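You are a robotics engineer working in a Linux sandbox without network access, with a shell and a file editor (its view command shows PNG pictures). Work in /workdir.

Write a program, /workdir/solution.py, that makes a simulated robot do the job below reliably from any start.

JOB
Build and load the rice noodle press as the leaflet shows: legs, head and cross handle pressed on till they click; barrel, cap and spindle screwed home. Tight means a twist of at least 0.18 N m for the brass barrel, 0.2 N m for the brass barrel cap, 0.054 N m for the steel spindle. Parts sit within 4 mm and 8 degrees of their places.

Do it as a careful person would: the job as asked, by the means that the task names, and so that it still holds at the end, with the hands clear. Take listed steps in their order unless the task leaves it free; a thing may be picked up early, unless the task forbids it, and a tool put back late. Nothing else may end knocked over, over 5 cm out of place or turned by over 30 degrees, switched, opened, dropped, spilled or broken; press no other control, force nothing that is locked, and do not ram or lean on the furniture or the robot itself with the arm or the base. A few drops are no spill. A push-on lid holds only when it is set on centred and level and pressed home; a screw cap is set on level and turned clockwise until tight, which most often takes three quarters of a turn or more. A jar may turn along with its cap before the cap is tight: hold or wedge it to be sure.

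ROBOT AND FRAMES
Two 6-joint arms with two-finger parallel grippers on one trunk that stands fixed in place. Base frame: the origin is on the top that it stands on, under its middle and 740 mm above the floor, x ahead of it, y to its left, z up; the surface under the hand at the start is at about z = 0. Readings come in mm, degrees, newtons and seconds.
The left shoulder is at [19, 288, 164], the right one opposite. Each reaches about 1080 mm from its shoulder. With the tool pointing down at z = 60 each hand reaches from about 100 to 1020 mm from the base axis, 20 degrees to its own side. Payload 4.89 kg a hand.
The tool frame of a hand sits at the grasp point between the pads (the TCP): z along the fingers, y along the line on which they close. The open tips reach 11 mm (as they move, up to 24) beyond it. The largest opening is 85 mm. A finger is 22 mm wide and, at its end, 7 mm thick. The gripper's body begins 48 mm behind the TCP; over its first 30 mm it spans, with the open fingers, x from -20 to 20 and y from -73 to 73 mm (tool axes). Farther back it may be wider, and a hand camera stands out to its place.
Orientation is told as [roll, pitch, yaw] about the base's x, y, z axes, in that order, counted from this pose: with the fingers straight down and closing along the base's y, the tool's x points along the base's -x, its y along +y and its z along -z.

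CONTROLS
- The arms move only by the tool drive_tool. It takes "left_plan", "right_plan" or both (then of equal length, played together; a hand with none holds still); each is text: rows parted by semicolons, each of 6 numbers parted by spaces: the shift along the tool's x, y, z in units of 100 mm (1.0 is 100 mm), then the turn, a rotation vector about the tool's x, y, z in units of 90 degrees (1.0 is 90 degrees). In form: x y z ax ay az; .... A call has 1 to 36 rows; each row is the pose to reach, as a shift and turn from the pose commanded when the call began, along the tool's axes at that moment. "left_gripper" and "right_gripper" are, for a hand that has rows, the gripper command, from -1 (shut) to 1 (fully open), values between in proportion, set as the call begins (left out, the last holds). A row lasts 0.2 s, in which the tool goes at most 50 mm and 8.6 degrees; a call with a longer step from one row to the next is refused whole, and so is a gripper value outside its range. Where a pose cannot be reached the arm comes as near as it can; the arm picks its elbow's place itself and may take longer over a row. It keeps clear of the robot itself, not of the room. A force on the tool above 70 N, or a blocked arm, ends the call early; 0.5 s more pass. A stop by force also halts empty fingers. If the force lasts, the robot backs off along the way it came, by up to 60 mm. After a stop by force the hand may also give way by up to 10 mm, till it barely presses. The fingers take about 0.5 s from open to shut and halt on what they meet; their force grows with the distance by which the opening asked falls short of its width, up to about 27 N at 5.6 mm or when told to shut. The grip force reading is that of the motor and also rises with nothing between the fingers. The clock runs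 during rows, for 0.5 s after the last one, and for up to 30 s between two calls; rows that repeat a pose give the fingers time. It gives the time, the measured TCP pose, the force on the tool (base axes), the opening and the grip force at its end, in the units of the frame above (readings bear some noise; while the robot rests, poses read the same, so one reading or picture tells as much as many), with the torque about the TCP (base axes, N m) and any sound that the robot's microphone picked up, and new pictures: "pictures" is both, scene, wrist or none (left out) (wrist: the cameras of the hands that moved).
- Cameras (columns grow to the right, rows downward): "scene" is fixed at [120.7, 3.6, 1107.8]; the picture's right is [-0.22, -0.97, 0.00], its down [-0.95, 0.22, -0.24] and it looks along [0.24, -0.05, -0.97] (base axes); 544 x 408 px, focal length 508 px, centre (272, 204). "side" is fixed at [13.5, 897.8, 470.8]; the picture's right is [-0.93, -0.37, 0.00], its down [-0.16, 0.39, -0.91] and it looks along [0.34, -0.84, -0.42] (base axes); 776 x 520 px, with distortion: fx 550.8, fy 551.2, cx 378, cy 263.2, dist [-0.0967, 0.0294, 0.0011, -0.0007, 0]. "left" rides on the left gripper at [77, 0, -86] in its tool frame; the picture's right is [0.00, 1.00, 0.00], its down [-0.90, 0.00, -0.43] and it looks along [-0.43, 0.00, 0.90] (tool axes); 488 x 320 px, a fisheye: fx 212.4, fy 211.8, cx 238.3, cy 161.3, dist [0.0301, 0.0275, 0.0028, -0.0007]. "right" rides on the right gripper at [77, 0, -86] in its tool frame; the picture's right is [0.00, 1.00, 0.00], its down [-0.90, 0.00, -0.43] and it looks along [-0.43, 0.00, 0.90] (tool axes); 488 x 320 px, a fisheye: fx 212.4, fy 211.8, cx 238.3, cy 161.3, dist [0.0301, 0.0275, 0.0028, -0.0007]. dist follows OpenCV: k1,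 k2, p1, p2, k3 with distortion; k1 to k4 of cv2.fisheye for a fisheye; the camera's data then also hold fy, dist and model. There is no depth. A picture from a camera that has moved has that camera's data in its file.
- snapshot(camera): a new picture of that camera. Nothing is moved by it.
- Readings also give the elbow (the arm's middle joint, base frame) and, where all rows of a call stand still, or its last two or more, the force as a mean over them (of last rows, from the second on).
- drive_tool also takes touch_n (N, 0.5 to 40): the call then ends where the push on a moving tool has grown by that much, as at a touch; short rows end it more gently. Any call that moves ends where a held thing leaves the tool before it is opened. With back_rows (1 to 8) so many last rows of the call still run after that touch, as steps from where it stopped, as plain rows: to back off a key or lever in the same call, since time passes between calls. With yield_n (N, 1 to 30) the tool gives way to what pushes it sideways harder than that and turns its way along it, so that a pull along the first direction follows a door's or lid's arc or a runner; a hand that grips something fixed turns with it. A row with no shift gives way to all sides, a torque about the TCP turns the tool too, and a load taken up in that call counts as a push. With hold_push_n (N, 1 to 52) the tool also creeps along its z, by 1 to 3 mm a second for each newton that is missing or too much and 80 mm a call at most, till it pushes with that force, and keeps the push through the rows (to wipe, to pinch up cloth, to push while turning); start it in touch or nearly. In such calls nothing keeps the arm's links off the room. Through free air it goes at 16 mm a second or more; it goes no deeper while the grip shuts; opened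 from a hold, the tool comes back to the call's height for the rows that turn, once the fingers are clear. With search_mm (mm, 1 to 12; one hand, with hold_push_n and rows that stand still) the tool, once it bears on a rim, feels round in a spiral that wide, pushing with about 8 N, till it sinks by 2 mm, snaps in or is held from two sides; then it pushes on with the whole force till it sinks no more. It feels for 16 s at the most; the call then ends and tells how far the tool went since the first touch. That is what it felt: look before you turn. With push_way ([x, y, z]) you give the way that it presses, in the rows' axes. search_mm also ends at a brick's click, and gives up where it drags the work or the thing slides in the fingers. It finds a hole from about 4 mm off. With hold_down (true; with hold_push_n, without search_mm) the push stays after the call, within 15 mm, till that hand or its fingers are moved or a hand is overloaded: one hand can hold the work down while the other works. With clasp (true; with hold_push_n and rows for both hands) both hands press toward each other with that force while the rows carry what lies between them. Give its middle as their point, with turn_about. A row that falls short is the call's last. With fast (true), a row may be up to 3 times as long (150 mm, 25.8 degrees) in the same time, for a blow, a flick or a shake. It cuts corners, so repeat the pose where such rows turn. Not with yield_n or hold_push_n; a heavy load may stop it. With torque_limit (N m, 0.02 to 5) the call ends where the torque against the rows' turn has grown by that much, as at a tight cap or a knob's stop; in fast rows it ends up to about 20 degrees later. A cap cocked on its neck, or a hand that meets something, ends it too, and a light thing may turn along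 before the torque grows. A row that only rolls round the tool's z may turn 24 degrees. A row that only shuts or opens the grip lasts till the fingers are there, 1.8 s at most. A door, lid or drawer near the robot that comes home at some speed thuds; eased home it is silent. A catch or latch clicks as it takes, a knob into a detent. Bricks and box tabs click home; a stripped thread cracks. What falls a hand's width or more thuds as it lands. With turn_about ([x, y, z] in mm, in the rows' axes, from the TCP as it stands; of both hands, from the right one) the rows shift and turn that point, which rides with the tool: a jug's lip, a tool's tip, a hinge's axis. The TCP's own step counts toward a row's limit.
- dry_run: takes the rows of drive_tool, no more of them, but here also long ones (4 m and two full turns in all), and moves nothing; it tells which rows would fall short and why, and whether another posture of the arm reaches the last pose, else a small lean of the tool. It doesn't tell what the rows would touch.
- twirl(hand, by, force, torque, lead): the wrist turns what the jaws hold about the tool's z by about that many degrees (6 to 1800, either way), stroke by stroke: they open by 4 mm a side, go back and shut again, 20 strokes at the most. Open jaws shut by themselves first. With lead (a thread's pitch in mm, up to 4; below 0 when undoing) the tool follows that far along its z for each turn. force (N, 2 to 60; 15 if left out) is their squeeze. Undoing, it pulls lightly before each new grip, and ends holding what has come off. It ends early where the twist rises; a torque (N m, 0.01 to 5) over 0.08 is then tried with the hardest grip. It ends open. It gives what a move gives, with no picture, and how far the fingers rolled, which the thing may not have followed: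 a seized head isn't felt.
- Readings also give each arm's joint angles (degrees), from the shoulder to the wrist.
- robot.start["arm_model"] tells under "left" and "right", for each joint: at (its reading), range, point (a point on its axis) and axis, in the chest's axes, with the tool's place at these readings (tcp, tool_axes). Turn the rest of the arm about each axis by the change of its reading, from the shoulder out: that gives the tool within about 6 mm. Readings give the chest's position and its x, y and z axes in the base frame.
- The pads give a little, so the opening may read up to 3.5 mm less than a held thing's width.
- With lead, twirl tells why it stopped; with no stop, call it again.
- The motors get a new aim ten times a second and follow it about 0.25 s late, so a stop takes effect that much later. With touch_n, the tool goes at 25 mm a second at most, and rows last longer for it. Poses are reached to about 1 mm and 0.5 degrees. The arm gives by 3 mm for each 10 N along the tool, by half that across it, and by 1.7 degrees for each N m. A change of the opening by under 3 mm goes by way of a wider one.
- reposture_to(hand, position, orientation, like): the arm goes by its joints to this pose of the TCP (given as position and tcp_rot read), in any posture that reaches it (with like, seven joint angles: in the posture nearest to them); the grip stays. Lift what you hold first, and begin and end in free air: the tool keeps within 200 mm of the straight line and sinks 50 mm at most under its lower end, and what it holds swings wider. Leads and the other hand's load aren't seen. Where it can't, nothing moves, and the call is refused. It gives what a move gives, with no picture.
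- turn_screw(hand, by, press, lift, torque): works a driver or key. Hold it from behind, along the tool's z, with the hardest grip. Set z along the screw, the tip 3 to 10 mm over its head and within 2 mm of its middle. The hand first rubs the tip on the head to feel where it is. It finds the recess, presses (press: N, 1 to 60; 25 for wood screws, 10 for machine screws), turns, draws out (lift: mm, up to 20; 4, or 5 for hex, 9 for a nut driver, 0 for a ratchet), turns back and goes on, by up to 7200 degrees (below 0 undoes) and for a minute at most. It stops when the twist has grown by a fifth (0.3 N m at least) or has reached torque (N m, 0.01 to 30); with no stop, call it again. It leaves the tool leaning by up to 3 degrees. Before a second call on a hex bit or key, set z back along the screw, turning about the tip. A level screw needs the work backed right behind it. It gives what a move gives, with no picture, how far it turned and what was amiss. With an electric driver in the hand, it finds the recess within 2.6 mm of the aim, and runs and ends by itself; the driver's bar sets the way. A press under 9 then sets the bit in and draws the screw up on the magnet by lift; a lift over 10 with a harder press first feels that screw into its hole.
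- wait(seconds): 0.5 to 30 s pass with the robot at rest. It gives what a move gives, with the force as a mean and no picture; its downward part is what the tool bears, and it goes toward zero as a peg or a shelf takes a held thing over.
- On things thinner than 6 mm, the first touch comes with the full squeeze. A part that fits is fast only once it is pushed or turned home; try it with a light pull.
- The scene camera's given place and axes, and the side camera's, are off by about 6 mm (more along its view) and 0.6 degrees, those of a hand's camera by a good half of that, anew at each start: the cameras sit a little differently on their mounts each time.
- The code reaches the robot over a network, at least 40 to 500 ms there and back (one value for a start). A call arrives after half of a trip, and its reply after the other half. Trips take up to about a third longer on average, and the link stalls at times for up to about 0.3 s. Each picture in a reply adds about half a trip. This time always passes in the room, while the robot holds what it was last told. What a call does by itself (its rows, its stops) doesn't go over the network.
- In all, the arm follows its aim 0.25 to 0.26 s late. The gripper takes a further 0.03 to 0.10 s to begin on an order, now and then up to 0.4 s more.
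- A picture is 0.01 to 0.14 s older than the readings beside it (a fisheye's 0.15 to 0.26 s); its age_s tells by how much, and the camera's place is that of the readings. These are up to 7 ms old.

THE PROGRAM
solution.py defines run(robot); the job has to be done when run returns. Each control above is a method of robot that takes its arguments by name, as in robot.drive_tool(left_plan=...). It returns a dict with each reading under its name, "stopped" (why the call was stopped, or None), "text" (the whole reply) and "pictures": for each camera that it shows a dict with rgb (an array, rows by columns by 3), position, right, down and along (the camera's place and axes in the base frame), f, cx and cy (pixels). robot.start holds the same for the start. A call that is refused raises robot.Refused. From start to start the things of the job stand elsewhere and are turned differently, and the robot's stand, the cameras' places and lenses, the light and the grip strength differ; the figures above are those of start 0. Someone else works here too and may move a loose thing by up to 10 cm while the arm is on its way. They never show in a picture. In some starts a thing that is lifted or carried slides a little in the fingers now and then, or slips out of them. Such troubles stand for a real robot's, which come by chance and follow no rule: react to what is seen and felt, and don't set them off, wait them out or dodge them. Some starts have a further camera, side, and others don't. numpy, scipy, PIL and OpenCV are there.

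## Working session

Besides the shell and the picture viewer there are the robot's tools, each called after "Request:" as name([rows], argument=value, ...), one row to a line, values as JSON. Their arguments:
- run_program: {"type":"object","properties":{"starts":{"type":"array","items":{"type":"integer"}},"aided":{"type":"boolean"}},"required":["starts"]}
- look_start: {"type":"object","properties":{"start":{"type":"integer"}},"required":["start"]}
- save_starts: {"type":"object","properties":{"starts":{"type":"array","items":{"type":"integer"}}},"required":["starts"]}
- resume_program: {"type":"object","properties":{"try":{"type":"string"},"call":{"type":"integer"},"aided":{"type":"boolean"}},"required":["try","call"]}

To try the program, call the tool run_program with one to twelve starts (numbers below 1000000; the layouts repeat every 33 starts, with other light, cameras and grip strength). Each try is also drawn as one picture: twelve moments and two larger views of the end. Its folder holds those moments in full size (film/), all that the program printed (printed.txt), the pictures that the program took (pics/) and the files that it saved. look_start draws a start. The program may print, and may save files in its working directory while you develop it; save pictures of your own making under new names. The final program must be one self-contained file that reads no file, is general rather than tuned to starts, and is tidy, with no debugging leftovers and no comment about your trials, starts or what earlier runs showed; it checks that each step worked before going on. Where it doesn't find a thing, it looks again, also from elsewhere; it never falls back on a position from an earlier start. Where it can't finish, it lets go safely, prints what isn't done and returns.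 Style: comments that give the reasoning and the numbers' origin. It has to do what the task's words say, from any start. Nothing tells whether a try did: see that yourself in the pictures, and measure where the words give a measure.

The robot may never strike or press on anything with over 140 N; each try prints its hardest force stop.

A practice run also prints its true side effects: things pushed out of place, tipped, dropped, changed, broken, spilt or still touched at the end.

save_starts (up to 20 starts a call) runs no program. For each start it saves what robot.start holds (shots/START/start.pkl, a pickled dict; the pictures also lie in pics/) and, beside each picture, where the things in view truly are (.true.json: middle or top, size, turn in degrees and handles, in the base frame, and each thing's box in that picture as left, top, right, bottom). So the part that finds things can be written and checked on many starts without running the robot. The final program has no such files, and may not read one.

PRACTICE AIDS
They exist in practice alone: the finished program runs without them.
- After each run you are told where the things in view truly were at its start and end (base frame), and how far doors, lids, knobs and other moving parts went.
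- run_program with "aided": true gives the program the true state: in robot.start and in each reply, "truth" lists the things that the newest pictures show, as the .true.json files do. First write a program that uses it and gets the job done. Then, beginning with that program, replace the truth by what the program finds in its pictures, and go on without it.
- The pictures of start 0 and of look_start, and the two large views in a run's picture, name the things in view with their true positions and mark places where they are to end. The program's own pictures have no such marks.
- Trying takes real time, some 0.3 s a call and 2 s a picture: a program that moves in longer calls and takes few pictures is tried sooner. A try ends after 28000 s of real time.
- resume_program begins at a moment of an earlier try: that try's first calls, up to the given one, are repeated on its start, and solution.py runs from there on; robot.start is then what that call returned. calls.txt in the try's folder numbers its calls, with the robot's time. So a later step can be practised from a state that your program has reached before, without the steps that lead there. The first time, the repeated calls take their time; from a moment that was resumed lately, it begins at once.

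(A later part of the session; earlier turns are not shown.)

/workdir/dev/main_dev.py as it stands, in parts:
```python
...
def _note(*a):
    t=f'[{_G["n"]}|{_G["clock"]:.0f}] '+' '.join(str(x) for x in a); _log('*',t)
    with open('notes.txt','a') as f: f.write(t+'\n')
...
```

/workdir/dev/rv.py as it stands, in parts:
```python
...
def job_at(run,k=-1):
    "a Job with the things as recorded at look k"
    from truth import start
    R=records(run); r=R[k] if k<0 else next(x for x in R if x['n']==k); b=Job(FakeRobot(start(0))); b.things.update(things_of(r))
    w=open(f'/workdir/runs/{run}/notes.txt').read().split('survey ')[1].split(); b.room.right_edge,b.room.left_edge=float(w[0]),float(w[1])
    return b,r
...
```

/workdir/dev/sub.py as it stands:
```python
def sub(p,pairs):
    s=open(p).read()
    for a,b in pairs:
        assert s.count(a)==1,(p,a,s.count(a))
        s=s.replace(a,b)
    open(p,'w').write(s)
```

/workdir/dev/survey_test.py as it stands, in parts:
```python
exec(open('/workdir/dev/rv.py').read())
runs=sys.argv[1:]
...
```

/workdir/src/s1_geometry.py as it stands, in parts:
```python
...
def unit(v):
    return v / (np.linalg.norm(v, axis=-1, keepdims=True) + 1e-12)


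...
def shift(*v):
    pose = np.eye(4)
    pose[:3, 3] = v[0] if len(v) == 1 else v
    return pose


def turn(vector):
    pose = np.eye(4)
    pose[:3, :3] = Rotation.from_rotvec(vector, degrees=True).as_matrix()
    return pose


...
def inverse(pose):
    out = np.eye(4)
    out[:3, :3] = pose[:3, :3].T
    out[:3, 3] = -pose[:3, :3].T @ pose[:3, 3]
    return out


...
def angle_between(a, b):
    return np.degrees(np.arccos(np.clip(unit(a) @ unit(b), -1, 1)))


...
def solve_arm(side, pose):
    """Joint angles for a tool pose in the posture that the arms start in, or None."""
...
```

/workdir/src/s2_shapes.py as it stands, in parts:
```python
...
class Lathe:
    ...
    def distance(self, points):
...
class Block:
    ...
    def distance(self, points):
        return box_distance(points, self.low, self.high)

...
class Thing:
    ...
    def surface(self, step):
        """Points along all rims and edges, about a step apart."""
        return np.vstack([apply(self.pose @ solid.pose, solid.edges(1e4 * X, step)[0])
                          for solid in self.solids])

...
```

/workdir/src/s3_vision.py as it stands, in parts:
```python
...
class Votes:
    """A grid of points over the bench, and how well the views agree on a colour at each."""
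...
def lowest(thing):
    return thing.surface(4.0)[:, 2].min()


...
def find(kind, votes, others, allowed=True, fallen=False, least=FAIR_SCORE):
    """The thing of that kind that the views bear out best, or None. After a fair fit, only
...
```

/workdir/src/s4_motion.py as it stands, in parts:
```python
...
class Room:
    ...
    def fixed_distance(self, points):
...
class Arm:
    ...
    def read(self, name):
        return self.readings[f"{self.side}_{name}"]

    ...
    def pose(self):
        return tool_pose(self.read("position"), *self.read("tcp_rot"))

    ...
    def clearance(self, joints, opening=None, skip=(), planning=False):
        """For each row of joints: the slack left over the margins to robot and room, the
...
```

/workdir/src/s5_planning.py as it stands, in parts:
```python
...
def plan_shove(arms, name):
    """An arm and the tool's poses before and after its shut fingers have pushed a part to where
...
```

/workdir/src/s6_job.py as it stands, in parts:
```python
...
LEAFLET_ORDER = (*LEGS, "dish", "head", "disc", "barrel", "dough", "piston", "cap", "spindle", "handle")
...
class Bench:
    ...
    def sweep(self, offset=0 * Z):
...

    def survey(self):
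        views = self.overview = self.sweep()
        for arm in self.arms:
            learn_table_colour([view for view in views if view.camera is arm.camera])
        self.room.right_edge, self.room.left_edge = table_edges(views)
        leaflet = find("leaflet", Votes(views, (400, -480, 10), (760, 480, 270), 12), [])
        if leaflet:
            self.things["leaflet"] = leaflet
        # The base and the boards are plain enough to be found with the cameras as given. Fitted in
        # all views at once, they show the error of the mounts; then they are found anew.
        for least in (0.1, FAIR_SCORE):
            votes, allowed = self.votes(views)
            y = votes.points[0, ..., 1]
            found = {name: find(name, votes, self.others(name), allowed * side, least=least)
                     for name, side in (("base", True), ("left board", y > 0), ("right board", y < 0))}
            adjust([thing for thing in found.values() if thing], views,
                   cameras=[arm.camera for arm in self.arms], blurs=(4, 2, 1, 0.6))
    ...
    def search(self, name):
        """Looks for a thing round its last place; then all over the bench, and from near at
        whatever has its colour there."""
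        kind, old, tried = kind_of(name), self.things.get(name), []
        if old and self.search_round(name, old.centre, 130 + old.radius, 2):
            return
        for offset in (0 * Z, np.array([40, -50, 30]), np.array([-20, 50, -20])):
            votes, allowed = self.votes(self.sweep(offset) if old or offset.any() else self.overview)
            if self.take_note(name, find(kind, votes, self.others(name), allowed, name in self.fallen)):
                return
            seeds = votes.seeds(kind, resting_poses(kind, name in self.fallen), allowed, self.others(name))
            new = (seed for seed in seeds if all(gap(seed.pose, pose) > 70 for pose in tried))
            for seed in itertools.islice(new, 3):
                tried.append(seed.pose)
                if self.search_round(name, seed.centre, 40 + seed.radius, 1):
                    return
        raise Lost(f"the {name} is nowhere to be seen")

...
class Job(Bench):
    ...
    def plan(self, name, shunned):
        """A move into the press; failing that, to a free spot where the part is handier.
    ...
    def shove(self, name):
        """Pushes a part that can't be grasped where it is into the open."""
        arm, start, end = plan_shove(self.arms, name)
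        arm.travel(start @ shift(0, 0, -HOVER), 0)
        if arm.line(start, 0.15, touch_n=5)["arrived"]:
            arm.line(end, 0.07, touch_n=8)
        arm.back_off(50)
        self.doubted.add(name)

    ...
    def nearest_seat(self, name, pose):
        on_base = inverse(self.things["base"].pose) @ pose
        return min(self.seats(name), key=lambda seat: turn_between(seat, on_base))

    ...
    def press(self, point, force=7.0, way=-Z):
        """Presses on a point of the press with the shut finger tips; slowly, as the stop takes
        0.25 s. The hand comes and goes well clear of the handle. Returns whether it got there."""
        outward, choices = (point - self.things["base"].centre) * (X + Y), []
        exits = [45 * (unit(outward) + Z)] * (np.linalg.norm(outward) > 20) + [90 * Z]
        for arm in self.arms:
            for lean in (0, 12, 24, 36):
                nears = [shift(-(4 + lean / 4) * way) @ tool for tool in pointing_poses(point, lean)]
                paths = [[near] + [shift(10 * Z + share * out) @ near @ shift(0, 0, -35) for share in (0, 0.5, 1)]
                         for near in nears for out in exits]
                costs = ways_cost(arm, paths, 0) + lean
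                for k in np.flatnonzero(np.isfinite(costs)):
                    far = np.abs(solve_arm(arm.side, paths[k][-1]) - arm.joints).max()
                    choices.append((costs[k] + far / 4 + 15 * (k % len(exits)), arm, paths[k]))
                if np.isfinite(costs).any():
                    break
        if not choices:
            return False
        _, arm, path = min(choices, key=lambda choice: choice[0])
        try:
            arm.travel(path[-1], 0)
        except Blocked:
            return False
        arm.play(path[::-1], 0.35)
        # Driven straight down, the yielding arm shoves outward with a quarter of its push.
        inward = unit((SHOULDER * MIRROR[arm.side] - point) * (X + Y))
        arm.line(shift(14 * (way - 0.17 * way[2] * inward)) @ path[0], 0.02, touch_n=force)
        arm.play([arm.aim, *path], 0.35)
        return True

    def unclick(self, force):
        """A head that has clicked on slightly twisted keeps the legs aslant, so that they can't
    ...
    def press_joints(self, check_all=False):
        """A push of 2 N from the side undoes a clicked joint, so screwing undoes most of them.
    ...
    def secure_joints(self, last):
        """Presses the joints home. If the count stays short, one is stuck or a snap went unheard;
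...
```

```bash
cd /workdir; sed -n 1,453p src/s3_vision.py
```

```text
# ---------------------------------------------------------------------------------- seeing

# Colour classes: mean and spread of log(R/G), log(B/G) and log(G), each less the table's value.
COLOURS = {
    "table": ((0.00, -0.01, -0.10), (0.035, 0.035, 0.35)),
    "board": ((0.37, -0.22, 0.00), (0.05, 0.05, 0.35)),
    "green": ((-0.16, -0.02, -0.55), (0.07, 0.05, 0.30)),
    "brass": ((0.42, -0.70, -0.20), (0.14, 0.22, 0.50)),
    "brown": ((0.49, -0.20, -0.55), (0.05, 0.07, 0.35)),
    "pale": ((0.19, 0.04, 0.10), (0.06, 0.07, 0.55)),
    "sheen": ((0.06, 0.01, 0.20), (0.035, 0.035, 0.25)),
    "dark": ((0.15, 0.03, -1.60), (0.08, 0.08, 0.35)),
}
CLASSES = list(COLOURS)
PIXEL = 1 / 212.0  # the angle that a pixel of a hand camera spans
FAINT_EDGE = 0.06  # relative change per pixel; the wood's grain and the noise give half of it
EDGE_NOISE = 1.5  # pixels; well over one edge's scatter, as neighbouring lines err alike


class Camera:
    """What is learnt about a hand camera: the error of its mount and the table's colour in it."""

    def __init__(self):
        self.error = np.eye(4)
        self.play = np.diag([4, 4, 4, 0.4, 0.4, 0.4])
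        self.table = None


class View:
    """One picture of a hand camera, with the robot's own shape as it stood."""

    def __init__(self, picture, camera, spheres):
        self.camera, self.picture = camera, picture
        self.given = shift(picture["position"])
        axes = np.array([picture[name] for name in ("right", "down", "along")], float).T
        self.given[:3, :3] = Rotation.from_matrix(axes).as_matrix()
        self.rgb = np.asarray(picture["rgb"], np.float32) + 6
        self.chances = None
        self.robot_depth = np.full(self.rgb.shape[:2], 9999, np.float32)
        depths = np.linalg.norm(spheres[:, :3] - self.eye, axis=1)
        columns, rows, _ = self.project(spheres[:, :3])
        for k in np.argsort(-depths):
            size = 1.08 * np.arcsin(min(1, spheres[k, 3] / depths[k])) / PIXEL
            cv2.circle(self.robot_depth, (int(columns[k]), int(rows[k])), int(size + 1), depths[k], -1)

    @property
    def pose(self):
        return self.given @ self.camera.error

    @property
    def eye(self):
        return self.pose[:3, 3]

    def project(self, points):
        """Pixel columns and rows, and whether they lie within the lens's image circle."""
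        x, y, z = np.moveaxis(apply(inverse(self.pose), points), -1, 0)
        lens, aside = self.picture, np.hypot(x, y) + 1e-9
        angle = np.minimum(np.arctan2(aside, z), 1.5)
        bent = angle * np.polyval([*lens["dist"][::-1], 1], angle ** 2) / aside
        column, row = lens["cx"] + lens["f"] * bent * x, lens["cy"] + lens["fy"] * bent * y
        height, width = self.rgb.shape[:2]
        inside = (angle < 1.09) & (abs(2 * column - width) < width - 6) \
            & (abs(2 * row - height) < height - 6)
        return column.astype(np.float32), row.astype(np.float32), inside

    def sample(self, image, points):
        column, row, inside = self.project(points)
        shape = (-1, column.shape[-1])
        values = cv2.remap(image, column.reshape(shape), row.reshape(shape), cv2.INTER_LINEAR,
                           borderMode=cv2.BORDER_REPLICATE)
        return values.reshape(column.shape + image.shape[2:]), inside

    def sees(self, points, things=()):
        """Which points lie in the picture, hidden neither by the robot nor by one of the things."""
        column, row, free = self.project(points)
        rays = points - self.eye
        length = np.linalg.norm(rays, axis=-1)
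        free[free] = self.robot_depth[row[free].astype(int), column[free].astype(int)] > length[free]
        for thing in things:
            if free.any():
                free[free] = thing.first_hit(self.eye, rays[free]) > 1 - 1.5 / length[free]
        return free

    def log_colours(self):
        red, green, blue = np.log(cv2.GaussianBlur(self.rgb, (0, 0), 0.7)).transpose(2, 0, 1)
        return np.dstack([red - green, blue - green, green])

    def bench_colours(self):
        x, y = np.meshgrid(np.arange(100, 700, 8.0), np.arange(-520, 460, 8.0))
        points = np.dstack([x, y, 0 * x])
        return self.sample(self.log_colours(), points)[0][self.sees(points)]

    def classes(self):
        """For each pixel, the chance of each colour class, out of 255."""
        if self.chances is None:
            bench, table = self.bench_colours(), self.camera.table.copy()
            same = bench[np.abs(bench - table)[:, :2].max(1) < 0.04]
            if len(same) > 100:
                table[2] = np.median(same[:, 2])
            colours = (self.log_colours() - table).astype(np.float32)
            odds = [(1 + (((colours - mean) / spread) ** 2).sum(-1) / 8) ** -5.5 / np.prod(spread)
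                    for mean, spread in np.array(list(COLOURS.values()), np.float32)]
            self.chances = (255 * np.array(odds) / (np.sum(odds, 0) + 1)).round().astype(np.uint8)
            # Where wood and green blur into each other, a thin pale seam arises.
            pale = self.chances[CLASSES.index("pale")]
            pale[:] = cv2.morphologyEx(pale, cv2.MORPH_OPEN, np.ones((3, 3)))
        return self.chances


def learn_table_colour(views):
    """The table is the largest even patch among the greener half of what lies on the bench."""
    colours = np.vstack([view.bench_colours() for view in views])
    greener = colours[colours[:, 0] < np.percentile(colours[:, 0], 50)][::7]
    alike = np.abs(greener[:, None, :2] - greener[::20, :2]).max(-1) < 0.025
    views[0].camera.table = np.median(greener[alike[:, alike.sum(0).argmax()]], 0)


class Scan:
    """How likely an edge is, on short lines across a thing's outline, out to reach pixels."""

    def __init__(self, thing, view, others, reach):
        scale = np.linalg.norm(thing.centre - view.eye) * PIXEL
        points, out, tangents, border, colours = thing.outline(
            view.eye, max(2.5 * scale, thing.radius / 25))
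        keep = view.sees(points, others)
        self.points, self.out, self.border = points[keep], out[keep], border[keep]
        self.thing, self.view, self.count, self.share = thing, view, keep.sum(), keep.mean()
        if not self.count:
            return
        self.scale = np.linalg.norm(self.points - view.eye, axis=1) * PIXEL
        self.offsets = np.arange(-reach, reach + 0.1, 0.5)
        across = self.scale[:, None] * self.out
        line = self.points[:, None] + across[:, None] * self.offsets[:, None]
        aside = (self.scale[:, None] * tangents[keep])[:, None]
        rgb, inside = view.sample(view.rgb, np.array([line - aside, line, line + aside]))
        rgb = rgb.mean(0)
        change = ndimage.gaussian_filter1d(rgb, 1.0, 1, 1) / ndimage.gaussian_filter1d(rgb, 8, 1)
        light = change.mean(-1)
        # A change of hue counts threefold, as a shadow's edge has none.
        edge = 2 * np.sqrt(light ** 2 + 9 * ((change - light[..., None]) ** 2).sum(-1)) + 1e-6
        crest = (edge / ndimage.maximum_filter1d(edge, 5, 1)) ** 12
        column, row, _ = view.project(line)
        shades = [colours[keep][:, None]]
        if thing.kind == "dough":  # down in the barrel it lies in deep shade
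            shades.append(CLASSES.index("dark"))
        own = sum(ndimage.map_coordinates(view.classes(), np.broadcast_arrays(shade, row, column),
                                          float, order=1, mode="nearest") for shade in shades) / 255
        self.contrast = ndimage.correlate1d(own, np.r_[[0.25] * 4, 0, 0, 0, [-0.25] * 4], 1)
        tint = np.where(self.border[:, None], 0.4 + 0.6 * np.clip(self.contrast, 0, 1), 0.6)
        self.odds = inside.all(0) * crest * tint * edge ** 2 / (edge ** 2 + FAINT_EDGE ** 2)

    def slopes(self, pivot):
        """How many pixels each line's edge moves for a mm of shift or a degree of turn."""
        turning = np.radians(np.cross(self.points - pivot, self.out))
        return np.hstack([self.out, turning]) / self.scale[:, None]

    def evidence(self, blur):
        """The log odds that the edge lies at each offset rather than anywhere on its line."""
        odds = ndimage.gaussian_filter1d(self.odds, 2 * blur, 1) + 0.03
        return np.log(odds / odds.mean(1, keepdims=True)) \
            + 0.5 * self.border[:, None] * self.contrast


def scans_of(thing, views, others, reach):
    near = [other for other in others if other is not thing
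            and np.linalg.norm(other.centre - thing.centre) < other.radius + thing.radius + 80]
    scans = [Scan(thing, view, near, reach) for view in views]
    return [scan for scan in scans if scan.count > 5]


def moved(pose, pivot, step):
    return shift(pivot + step[:3]) @ turn(step[3:]) @ shift(-pivot) @ pose


def rate(thing, views, others=()):
    """Sets the thing's score: the mean evidence along its outline, and its weight: their sum."""
    values = [scan.evidence(0.6)[:, len(scan.offsets) // 2] for scan in scans_of(thing, views, others, 7)]
    values = np.concatenate(values + [np.zeros(10)])
    thing.score, thing.weight = values.mean(), values.sum()
    return thing.score


def slide(thing, views, others, steps, reach=12):
    """Moves the thing by the one of the steps (shift, turn) that the pictures bear out best."""
    total = np.zeros(len(steps))
    for scan in scans_of(thing, views, others, reach):
        evidence = np.pad(scan.evidence(1.0), ((0, 0), (1, 1)))
        places = np.rint(2 * (scan.slopes(thing.centre) @ steps.T + reach) + 1).astype(int)
        total += np.take_along_axis(evidence, np.clip(places, 0, evidence.shape[1] - 1), 1).sum(0)
    thing.pose = moved(thing.pose, thing.centre, steps[total.argmax()])
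    return total.max()


def grid(x=0, y=0, z=0, yaw=0, step=2.0):
    """Steps for slide, out to so many mm and degrees."""
    spans = [np.arange(-(span // step), span // step + 1) * step for span in (x, y, z, 0, 0, yaw)]
    return np.array(list(itertools.product(*spans)))


def adjust(things, views, others=(), cameras=(), blurs=(2.0, 1.0, 0.6)):
    """Least squares on the edges for the things' poses and the cameras' mounts. Each line's edge
    is the mean of its odds under a bell that narrows from round to round. A thing's play, the
    spreads of its six freedoms as columns, says how far it may stray from where it began."""
    bodies = [*things, *cameras]
    begun = [body.error if body in cameras else body.pose for body in bodies]
    for blur in blurs:
        scans = [scan for thing in things
                 for scan in scans_of(thing, views, [*things, *others], 2 + 2.5 * blur)]
        if not scans:
            return
        slopes = np.zeros((sum(scan.count for scan in scans), len(bodies), 6))
        for scan, end in zip(scans, np.cumsum([scan.count for scan in scans])):
            rows, view = slice(end - scan.count, end), scan.view
            slopes[rows, bodies.index(scan.thing)] = scan.slopes(scan.thing.centre)
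            if view.camera in cameras:
                slopes[rows, bodies.index(view.camera)] = \
                    -scan.slopes(view.eye) @ np.kron(np.eye(2), view.pose[:3, :3])
        slopes = slopes.reshape(len(slopes), -1)
        odds, offsets = np.vstack([scan.odds for scan in scans]), scans[0].offsets
        strayed, spread = [], np.zeros((6 * len(bodies),) * 2)
        for k, (body, first) in enumerate(zip(bodies, begun)):
            if body in cameras:
                strayed += [*body.error[:3, 3], *turn_of(body.error)]
            else:
                change = body.pose @ inverse(first)
                strayed += [*body.centre - apply(inverse(change), body.centre), *turn_of(change)]
            spread[6 * k:6 * k + 6, 6 * k:6 * k + 6] = body.play @ body.play.T + 1e-6 * np.eye(6)
        stiffness, step = np.linalg.inv(spread), np.zeros(6 * len(bodies))
        for width in np.geomspace(blur, 0.6 * blur + 0.15, 8):
            near = odds * np.exp(-0.5 * ((offsets - (slopes @ step)[:, None]) / width) ** 2)
            found = near.sum(1) + 1e-9
            weighted = slopes.T * (found / (found + 0.3)) / EDGE_NOISE ** 2
            step = np.linalg.solve(weighted @ slopes + stiffness,
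                                   weighted @ (near @ offsets / found) - stiffness @ strayed)
        for body, part in zip(bodies, step.reshape(-1, 6)):
            if body in cameras:
                body.error = body.error @ shift(part[:3]) @ turn(part[3:])
            else:
                body.pose = moved(body.pose, body.centre, part)


# ---------------------------------------------------------------------------------- finding

class Votes:
    """A grid of points over the bench, and how well the views agree on a colour at each."""

    def __init__(self, views, low, high, step):
        self.views, self.step = views, step
        x, y, self.heights = map(np.arange, low, high, (step, step, 1.5 * step))
        self.points = np.stack(np.meshgrid(self.heights, x, y, indexing="ij"), -1)[..., (1, 2, 0)]
        self.pixels = np.zeros((len(views), *self.points.shape[:3]), np.int32)  # 0 where unseen
        for (k, view), (level, points) in itertools.product(enumerate(views), enumerate(self.points)):
            column, row, _ = view.project(points)
            self.pixels[k, level] = view.sees(points) * (np.rint(row) * view.rgb.shape[1] + np.rint(column))

    def of(self, colour, known=()):
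        """The votes for a colour. Pixels that the known things account for speak neither for nor
        against it, and count for little. The geometric mean carves away what only one line of
        sight supports."""
        rims = [apply(thing.pose @ solid.pose, solid.edges(1e4 * X, 6.0)[0])
                for thing in known for solid in thing.solids if solid.colour == colour]
        total, count = 0.5 * np.log(0.25), 0.5
        for view, pixels in zip(self.views, self.pixels):
            chances = view.classes()[CLASSES.index(colour)] / np.float32(255)
            explained = np.zeros_like(chances)
            for column, row, inside in map(view.project, rims):
                if inside.any():
                    hull = cv2.convexHull(np.c_[column, row].round().astype(np.int32))
                    cv2.polylines(cv2.fillConvexPoly(explained, hull, 1), [hull], True, 1, 4)
            weights = (1 - 0.75 * explained).ravel()
            weights[0] = 0
            logs = np.log(0.15 + np.where(explained, 0.1, chances)).ravel() * weights
            total, count = total + logs[pixels], count + weights[pixels]
        return (np.exp(total / count) - 0.15).astype(np.float32)

    def match(self, thing, votes):
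        """For each place on the bench: the votes inside the thing less those round it."""
        span = self.step * np.arange(-(thing.radius // self.step) - 4, thing.radius // self.step + 5)
        points = np.stack(np.meshgrid(self.heights, span, span, indexing="ij"), -1)[..., (1, 2, 0)]
        points[..., :2] += thing.centre[:2]
        distance = thing.distance(points, 3.7 * self.step)
        inside = distance < 0.6 * self.step
        if thing.kind in ("leg", "spindle"):  # their sides mirror the bench; only the tops are pale
            inside[:-2] &= ~inside[2:]
        around = (distance > 1.7 * self.step) & (distance < 3.7 * self.step)
        around &= inside.any((1, 2), keepdims=True)
        pattern = inside / (inside.sum() + 1e-9) - around / (around.sum() + 1e-9)
        return sum(cv2.filter2D(votes[level], -1, pattern[level], borderType=cv2.BORDER_REPLICATE)
                   for level in np.flatnonzero(pattern.any((1, 2))))

    def seeds(self, kind, poses, allowed, known):
        """Things of that kind in one of the poses, shifted over the bench; best matches first."""
        things = [Thing(kind, pose) for pose in poses]
        votes = self.of(SHAPES[kind][-1 if kind == "handle" else 0].colour, known)
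        matches = np.array([self.match(thing, votes) for thing in things]) * allowed
        for _ in range(10):
            k, i, j = np.unravel_index(matches.argmax(), matches.shape)
            if matches[k, i, j] < 0.04:
                return
            place = self.points[0, i, j]
            yield Thing(kind, shift((place - things[k].centre) * (X + Y)) @ poses[k])
            alike = [angle_between(pose[:3, 2], poses[k][:3, 2]) < 40 for pose in poses]
            near = np.linalg.norm(self.points[0] - place, axis=-1) < 0.8 * things[k].radius
            matches *= 1 - np.outer(alike, near).reshape(matches.shape)


# How far a part leans with one side on a board's edge: 12 mm over most of its foot's width.
LEANS = {"dish": 16, "head": 7, "disc": 18, "barrel": 16, "dough": 25, "piston": 28, "cap": 16}
POST_LEVELS = {"disc": 20, "handle": 19, "leg": 14}
ROLLERS = ("barrel", "dough", "piston", "leg", "spindle")
# A true fit scores 0.5 to 1.4, one on some other thing 0.3 at the most, one on nothing about 0.
FAIR_SCORE, POOR_SCORE, NO_SCORE = 0.4, 0.3, 0.16


def levels_of(kind):
    return (0,) if kind in FIXTURES else {0, 12, POST_LEVELS.get(kind, 0)}


def lowest(thing):
    return thing.surface(4.0)[:, 2].min()


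def resting_poses(kind, fallen=False):
    """The ways a thing can rest on the bench; one that has fallen may lie any way up."""
    if kind in FIXTURES:
        return [turn(yaw * Z) for yaw in ((0,) if kind == "base" else range(-24, 25, 4))]
    yaws = {"head": range(0, 120, 8), "handle": range(0, 180, 12)}.get(kind, (0,))
    turns = [turn(yaw * Z) for yaw in yaws]
    if fallen and kind in ("dish", "head", "cap", "handle", "spindle"):
        turns += [upright @ turn(180 * X) for upright in turns]
    if kind in ROLLERS or kind == "handle" and fallen:
        # The spindle lies on its knob and its tip, 9 degrees off the level.
        turns += [turn(yaw * Z) @ turn((81 if kind == "spindle" else 90) * X)
                  for yaw in range(0, 360 if kind in ("spindle", "handle") else 180, 15)]
    return [shift(0, 0, level - lowest(Thing(kind, pose))) @ pose for pose in turns
            for level in (levels_of(kind) if tilt_of(pose) < 1 else (0, 12))]


def nearest_views(thing, views, count):
    probes = thing.centre + 0.4 * thing.radius * np.array([X, -X, Y, -Y, 0 * Z])
    views = [view for view in views if view.sees(probes).sum() >= 3]
    return sorted(views, key=lambda view: np.linalg.norm(view.eye - thing.centre))[:count]


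def refine(thing, views, others, blurs=(2.0, 1.0, 0.6)):
    """Fits a thing on the bench. One that may stand flat there is fitted so, which is finer."""
    thing.play = FLAT if thing.kind in FIXTURES else LOOSE
    adjust([thing], views, others, blurs=blurs)
    rate(thing, views, others)
    if thing.kind in FIXTURES or tilt_of(thing.pose) > 25:
        return
    for level in sorted(levels_of(thing.kind), key=lambda level: abs(level - thing.pose[2, 3]))[:2]:
        flat = Thing(thing.kind, shift(*thing.centre[:2], level) @ turn(yaw_of(thing.pose) * Z))
        adjust([flat], views, others, blurs=blurs[-2:])
        boards = [other for other in others if "board" in other.kind]
        sunk = level == 0 and any(b.distance(flat.surface(4.0)).min() < -2.5 for b in boards)
        borne = level == 0 or any(b.distance(flat.pose[None, :3, 3])[0] < 6 for b in boards)
        if borne and not sunk and rate(flat, views, others) > 0.8 * thing.score:
            thing.pose, thing.play, thing.score, thing.weight = flat.pose, FLAT, flat.score, flat.weight
            return


def variants(seed):
    """What the colours don't tell apart: the base's turn, a part's lean or which end is which."""
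    steps = [0 * Z]
    if seed.kind == "base":
        steps = [yaw * Z for yaw in range(0, 120, 8)]
    elif seed.kind in LEANS and abs(seed.pose[2, 2]) > 0.9:
        steps += [LEANS[seed.kind] * heading(angle) for angle in range(0, 360, 45)]
    elif seed.kind in ROLLERS and abs(seed.pose[2, 2]) < 0.5:
        steps += [yaw * Z for yaw in (-12, 12) + (180,) * (seed.kind == "spindle")]
    return [Thing(seed.kind, moved(seed.pose, seed.centre, np.r_[0, 0, 0, step])) for step in steps]


def plausible(thing, others):
    """Whether a thing rests on the bench, is in nothing else and is no picture on the leaflet."""
    points = thing.surface(4.0)
    for other in others:
        apart = np.linalg.norm(other.centre - thing.centre) / min(other.radius, thing.radius, 40)
        if (other.distance(points) < -4).mean() > 0.1 or apart < 0.7 and other.kind not in FIXTURES \
                or other.kind == "leaflet" and other.distance(thing.centre[None])[0] < 7:
            return False
    return -4 < points[:, 2].min() < 26


def fit_from(seed, views, others):
    """The best fit near a seed."""
    near, fixture = nearest_views(seed, views, 4), seed.kind in FIXTURES
    steps = grid(10, 10, 0, 4) if fixture else grid(6, 6, 6, 4 * (seed.kind in ("head", "handle")))
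    tries = variants(seed)
    if seed.kind == "dish":  # a leaning bowl's votes are up to 20 mm off its middle
        for thing in tries:
            slide(thing, near[:2], others, grid(18, 18, 6, 0, 3.0), 22)
    tries = sorted(tries, key=lambda thing: -slide(thing, near[:2], others, steps))[:2]
    for thing in tries:
        refine(thing, near, others, (4.0,) * fixture + (2.0, 1.0, 0.6))
        thing.views = list(views)
    return max(tries, key=lambda thing: thing.weight)


def find(kind, votes, others, allowed=True, fallen=False, least=FAIR_SCORE):
    """The thing of that kind that the views bear out best, or None. After a fair fit, only
    other postures at the same place are still tried."""
    best = None
    for seed in votes.seeds(kind, resting_poses(kind, fallen), allowed, others):
        fair = best is not None and best.score > least + 0.1
        if fair and (kind in FIXTURES or np.linalg.norm(seed.centre - best.centre) > 15):
            continue
        thing = fit_from(seed, votes.views, others)
        if thing.score > least and plausible(thing, others) and (not best or thing.weight > best.weight):
            best = thing
    return best


def socket_darkness(handle, views):
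    """For each view that faces the handle's socket: by how much its place is darker than the brass
    all round it."""
    ring = heading(np.arange(0, 360, 30))
    for view in views:
        if handle.pose[:3, 2] @ unit(handle.centre - view.eye) > 0.4:
            light = view.sample(view.log_colours(), apply(handle.pose, [2 * ring, 7.7 * ring]))[0][..., 2]
            yield np.percentile(light[1], 25) - np.median(light[0])


def rib_offsets(barrel, views):
    """For each view that is square on the barrel's side: by how many mm its ribs lie nearer to the
    thread at its top than to that at its foot. That is 0.2 to 0.8, and all that tells the ends."""
    z = np.arange(4, 64, 0.1)

    def edge_near(place, edges):
        near = np.abs(z - place) < 2
        return np.average(z[near], weights=edges[near] - edges[near].min() + 1e-9)

    for view in views:
        x, y, level = apply(inverse(barrel.pose), view.eye)
        arc = 25 * heading(np.degrees(np.arctan2(y, x)) + np.arange(-55, 56))
        points = apply(barrel.pose, arc[:, None] + z[:, None] * Z)
        if abs(level - 34) < 40 and view.sees(points).all():
            light = np.log(view.sample(view.rgb, points)[0][..., :2].mean(-1))
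            edges = np.sqrt(np.abs(ndimage.gaussian_filter1d(light, 3, 1, 1))).mean(0)
            ribs = (edge_near(24.4, edges) + edge_near(43.6, edges)) / 2
            yield 2 * ribs - edge_near(ribs - 23.8, edges) - edge_near(ribs + 23.8, edges)


def table_edges(views):
    """The y of the table's right edge, where its colour ends along most of its depth, and of its
    left edge, which the boards often hide, a little under 1.2 m from there."""
    votes = Votes(views, (130, -860, 0), (450, -400, 1), 5)
    green = np.percentile(votes.of("table")[0], 75, axis=0) > 0.3
    right = votes.points[0, 0, :, 1][ndimage.binary_opening(green, np.ones(4))].min(initial=-520.0)
    return right, right + 1170
```

```bash
cd /workdir; cat > /tmp/e.py <<'EOF'
exec(open('/workdir/dev/sub.py').read())
sub('src/s6_job.py',[
('''        leaflet = find("leaflet", Votes(views, (400, -480, 10), (760, 480, 270), 12), [])
        if leaflet:
            self.things["leaflet"] = leaflet
''','''        self.find_leaflet(views)
'''),
('''    def survey(self):
''','''    def find_leaflet(self, views):
        leaflet = find("leaflet", Votes(views, (400, -480, 10), (760, 480, 270), 12), [])
        if leaflet:
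            self.things["leaflet"] = leaflet

    def survey(self):
'''),
('''            votes, allowed = self.votes(self.sweep(offset) if old or offset.any() else self.overview)
''','''            views = self.sweep(offset) if old or offset.any() else self.overview
            self.find_leaflet(views)  # a falling part may have pushed it back
            votes, allowed = self.votes(views)
'''),
('''        arm, start, end = plan_shove(self.arms, name)
''','''        if name in self.fallen and self.room.fixed_distance(self.things[name].surface(4.0)).min() < 4:
            self.find_leaflet(self.sweep())
            if self.plan(name, ())[0]:
                return
        arm, start, end = plan_shove(self.arms, name)
'''),
])
EOF
python3 /tmp/e.py; cat > /tmp/t.py <<'EOF'
exec(open('/workdir/dev/rv.py').read())
from multiprocessing import Pool
def one(c):
    name,tilt,yaw,y=c
    b,r=job_at('035_start46')
    if name=='orig':
        b.things['leaflet'].pose=shift(29,4,0)@b.things['leaflet'].pose; name='barrel'
    else:
        if name!='barrel': b.things['barrel'].pose=shift(0,-2000,0)
        if name in ('disc','head','dish','leg 1'):
            for n in LEAFLET_ORDER[LEAFLET_ORDER.index(name)+1:5]: b.things[n].pose=shift(0,-2000,0)
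        th=b.things[name]; th.pose=turn(yaw*Z)@turn(tilt*X); th.pose=shift(-th.centre*(X+Y)+(400,y,-lowest(th)))@th.pose
        while b.things['leaflet'].distance(th.surface(4.0)).min()>1: th.pose=shift(1,0,0)@th.pose
    t=time.time(); p,ip=b.plan(name,[])
    if p: return c,'plan',p.arm.side,tuple(p.grasp),ip,round(time.time()-t)
    try:
        a,s,e=plan_shove(b.arms,name); return c,'shove',a.side,(e-s)[:3,3],round(time.time()-t)
    except Trouble: return c,'NONE',round(time.time()-t)
C=[('orig',0,0,0)]+[(n,90,yaw,y) for n in ('barrel','dough','piston','leg 1') for yaw,y in ((0,100),(45,0),(90,200))]+[('spindle',81,yaw,100) for yaw in (0,90,270)]+[(n,0,0,100) for n in ('barrel','dough','piston','cap','disc','handle','head','dish')]+[('handle',0,90,100)]
with Pool(4) as P:
    for o in P.imap(one,C): print(*o,flush=True)
EOF
nproc; timeout 550 python3 /tmp/t.py
```

```text
2
('orig', 0, 0, 0) plan left ((42, 8), 285, -60, 0) True 5
('barrel', 90, 0, 100) plan left ((34, 4), 120, 90, 0) True 7
('barrel', 90, 45, 0) plan right ((42, 8), 285, -60, 0) True 5
('barrel', 90, 90, 200) plan left ((54, 10), 270, -75, 0) True 5
('dough', 90, 0, 100) shove left [-9.2 52.2  0. ] 167
('dough', 90, 45, 0) plan right ((26, 5), 90, -45, 0) True 5
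('dough', 90, 90, 200) plan left ((26, 5), 270, 60, 0) True 5
('piston', 90, 0, 100) shove left [-9.2 52.2  0. ] 172
('piston', 90, 45, 0) plan right ((20, 6), 90, -45, 0) True 5
('piston', 90, 90, 200) plan left ((20, 6), 270, 60, 0) True 5
('leg 1', 90, 0, 100) NONE 129
('leg 1', 90, 45, 0) plan left ((42, 3), 270, -120, 0) False 34
('leg 1', 90, 90, 200) plan left ((42, 3), 270, -90, 0) False 33
('spindle', 81, 0, 100) shove left [ -9.2 -52.2   0. ] 123
('spindle', 81, 90, 100) plan left ((47, 6), 270, -75, 0) False 33
('spindle', 81, 270, 100) plan left ((47, 6), 90, 75, 0) True 3
('barrel', 0, 0, 100) plan left ((54, 10), 330, 0, 0) True 0
('dough', 0, 0, 100) plan left ((26, 5), 0, 0, 0) True 0
('piston', 0, 0, 100) plan left ((20, 6), 0, 0, 0) True 0
('cap', 0, 0, 100) plan left ((9.5, 3.5), 0, 0, 0) True 1
('disc', 0, 0, 100) shove left [-9.2 52.2  0. ] 59
('handle', 0, 0, 100) plan left ((9, 6), 0, 0, 0) True 0
('head', 0, 0, 100) plan left ((17, 6), 330, 0, 0) True 0
('dish', 0, 0, 100) plan left ((15.5, 4), 135, 0, 180) True 3
('handle', 0, 90, 100) shove left [ -9.2 -52.2   0. ] 80
```

```bash
cd /workdir; cat > /tmp/t.py <<'EOF'
exec(open('/workdir/dev/rv.py').read())
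from multiprocessing import Pool
def one(run):
    b,r=job_at(run)
    if 'handle' not in b.things or b.things['handle'].pose[2,3]<150: return run,'-'
    b.built={n:inverse(b.things['base'].pose)@b.things[n].pose for n in LEAFLET_ORDER}
    b.things['handle'].pose=b.things['base'].pose@b.nearest_seat('handle',b.things['handle'].pose)
    out=[]
    for arm in b.arms:
        def tr(goal,o=None,arm=arm):
            j=solve_arm(arm.side,goal); sl,th,_=arm.clearance(j,0,(),True)
            out.append(f'{arm.side[0]}{angle_between(goal[:3,2],-Z):.0f}/{th[0]:.0f}')
            arm.readings[arm.side+'_joint angles']=np.insert(j,2,0)
        arm.travel=tr; arm.play=lambda *a,**k:None
    op=b.press
    def pr(*a):
        r=op(*a)
        if not r: out.append('X')
        return r
    b.press=pr
    t=time.time(); b.readings['clicked']=1; b.press_joints(); out[7:]=['|']; b.unclick(5)
    return run,' '.join(out),round(time.time()-t)
runs=[os.path.basename(p) for p in sorted(glob.glob('runs/03[2345]_start*'))]
with Pool(2) as P:
    for o in P.imap(one,runs):
        if o[1]!='-': print(*o,flush=True)
EOF
timeout 550 python3 /tmp/t.py
```

```text
multiprocessing.pool.RemoteTraceback: 
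"""
Traceback (most recent call last):
  File "/tmp/t.py", line 21, in one
    t=time.time(); b.readings['clicked']=1; b.press_joints(); out[7:]=['|']; b.unclick(5)
                                            ~~~~~~~~~~~~~~^^
  File "mod", line 2112, in press_joints
  File "/tmp/t.py", line 17, in pr
    r=op(*a)
  File "mod", line 2060, in press
TypeError: can't multiply sequence by non-int of type 'numpy.bool'
"""

The above exception was the direct cause of the following exception:

Traceback (most recent call last):
  File "/tmp/t.py", line 25, in <module>
    for o in P.imap(one,runs):
             ~~~~~~^^^^^^^^^^
TypeError: can't multiply sequence by non-int of type 'numpy.bool'
```

```bash
cd /workdir; python3 - <<'EOF'
exec(open('/workdir/dev/sub.py').read())
sub('src/s6_job.py',[('''        exits = [45 * (unit(outward) + Z)] * (np.linalg.norm(outward) > 20) + [90 * Z]
''','''        exits = [90 * Z, 45 * (unit(outward) + Z)] if np.linalg.norm(outward) > 20 else [40 * Z]
'''),('''                    choices.append((costs[k] + far / 4 + 15 * (k % len(exits)), arm, paths[k]))
''','''                    choices.append((costs[k] + far / 4 - 15 * (k % len(exits)), arm, paths[k]))
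''')])
EOF
timeout 550 python3 /tmp/t.py
```

```text
032_start10 l12/96 l12/48 r0/78 l24/83 l24/49 r12/77 r0/96 | r12/47 r12/44 25
032_start16 l12/96 r12/96 l0/72 l12/76 r24/84 r24/85 r0/96 | r12/44 l12/47 25
032_start22 l12/96 l12/96 r0/73 r12/70 l24/49 l24/85 l0/96 | r12/45 r12/45 27
032_start24 r0/74 l12/85 l12/96 l24/83 l24/50 r12/76 r0/96 | r0/72 l12/79 25
032_start28 l12/96 l12/62 r0/69 r12/75 l24/83 l24/84 r0/96 | r12/46 r12/42 23
032_start4 r0/75 r12/96 l12/56 l24/82 r24/85 r12/74 l0/96 | l12/81 l0/70 22
032_start7 l12/96 l12/96 r0/78 r12/76 l24/57 r24/86 r0/96 | r12/46 l12/45 25
032_start8 r0/75 r12/96 l12/56 l24/83 r24/85 r12/74 l0/96 | l12/81 l12/82 21
032_start9 r0/74 r12/96 l12/55 r12/75 l24/84 r24/86 l0/96 | l12/81 l12/82 25
033_start11 r12/96 l0/82 r12/51 r24/84 l12/74 l24/87 l0/96 | l12/46 l12/46 23
033_start12 l12/96 r12/96 l0/74 l12/75 r24/83 r24/85 l0/96 | l12/45 r12/47 22
033_start17 r12/96 l0/77 r12/96 r24/83 l12/67 r24/85 r0/96 | l12/46 l12/46 21
033_start25 r0/76 r12/96 l12/96 l24/85 r24/84 r12/73 l0/96 | l12/81 l12/81 18
033_start29 l12/96 l12/53 r0/79 l24/58 l24/49 r12/80 r0/96 | r12/44 r12/48 19
033_start6 l12/96 l0/77 l12/51 l24/84 l12/76 r24/49 r0/96 | l12/44 l12/47 20
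034_start38 r0/78 r12/96 l12/59 r12/73 l24/84 r24/86 l0/96 | l0/72 l12/79 17
034_start44 l12/96 l12/96 r0/76 r12/72 l24/49 l24/85 l0/96 | r12/43 r12/47 22
034_start48 r12/96 l0/76 r12/96 r24/51 l12/74 r24/86 r0/96 | r12/46 l12/45 23
034_start51 l12/85 l12/50 r0/75 l24/84 r24/85 r12/75 l0/96 | l12/44 l12/46 23
034_start52 l12/96 l0/79 l12/96 l24/84 l12/71 r24/84 r0/96 | l12/47 l12/44 23
034_start54 l12/96 l12/96 r0/79 l24/81 r24/84 r12/68 r0/96 | r12/46 r12/46 21
034_start56 r0/76 r12/96 l12/53 l24/58 r24/84 r12/71 r0/96 | r12/79 r0/71 18
034_start59 r0/77 r12/96 l12/56 l24/83 r24/84 r12/74 l0/96 | l0/72 l12/79 18
034_start60 r0/76 r12/96 l12/57 l24/83 r24/85 r12/74 r0/96 | r0/71 l12/79 17
034_start64 r0/77 r12/96 l12/52 l24/85 r24/84 r12/71 r0/96 | r12/80 l0/71 17
034_start65 r0/71 r12/96 l12/96 l24/83 l24/47 r12/79 l0/96 | l12/78 l0/72 16
035_start47 l12/96 l12/96 l0/76 l24/85 l24/83 l12/73 l0/96 | l12/44 r12/46 19
035_start63 r0/76 r12/96 l12/56 r12/74 l24/84 r24/87 l0/96 | l0/71 l12/81 16
035_start66 l12/96 l12/51 r0/77 r12/75 l24/84 r24/86 l0/96 | r12/45 l12/47 21
035_start67 l12/96 l12/96 r0/73 r12/70 l24/48 l24/85 l0/96 | r12/45 r12/46 18
035_start68 r0/75 r12/96 l12/96 l24/84 r24/84 r12/79 r0/96 | r12/79 l0/71 16
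035_start69 l12/96 l0/77 l12/96 l24/84 l12/68 r24/85 r0/96 | l12/46 l12/46 22
035_start74 l12/84 l12/51 r0/75 l24/84 r24/85 r12/73 l0/96 | r12/47 l12/45 16
035_start82 l12/96 r12/96 l0/72 l12/76 r24/84 r24/84 r0/96 | l12/45 r12/47 20
035_start84 l12/85 l12/51 r0/75 l24/84 r24/85 r12/74 l0/96 | l12/46 r12/46 18
035_start86 r0/75 r12/51 l12/96 l24/84 l24/46 r12/76 l0/96 | r0/72 l12/80 17
035_start90 r0/74 l12/85 l12/96 l24/83 l24/51 r12/76 r0/96 | r0/72 l12/79 16
```

```bash
cd /workdir; python3 - <<'EOF'
exec(open('/workdir/dev/sub.py').read())
sub('src/s6_job.py',[('''                    choices.append((costs[k] + far / 4 - 15 * (k % len(exits)), arm, paths[k]))
''','''                    cost = costs[k] + far / 4 + 15 * (not arm.other.parked) - 15 * (k % len(exits))
                    choices.append((cost, arm, paths[k]))
''')])
EOF
cat > dev/main_reset.py <<'EOF'


# ---- experiment: forced reset on the finished press
_b0=Job.build
def _b1(s):
    _b0(s)
    s.unclick(5); _note('FORCED RESET ->',s.readings['clicked'])
    r=s.secure_joints(True); _note('FORCED DONE',r,s.readings['clicked'])
Job.build=_b1
EOF
cat dev/main_dev.py dev/main_reset.py > /tmp/main.py; dev/build.sh /tmp/main.py; python3 dev/lint.py
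```

```text
2273 solution.py
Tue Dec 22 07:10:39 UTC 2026
undefined angle top
undefined spoke top
undefined y top
undefined socket top
undefined way top
undefined holder top
undefined name top
undefined post top
attr? bevel
attr? normals
attr? solids
attr? count
attr? back
attr? share
attr? border
attr? goes
```

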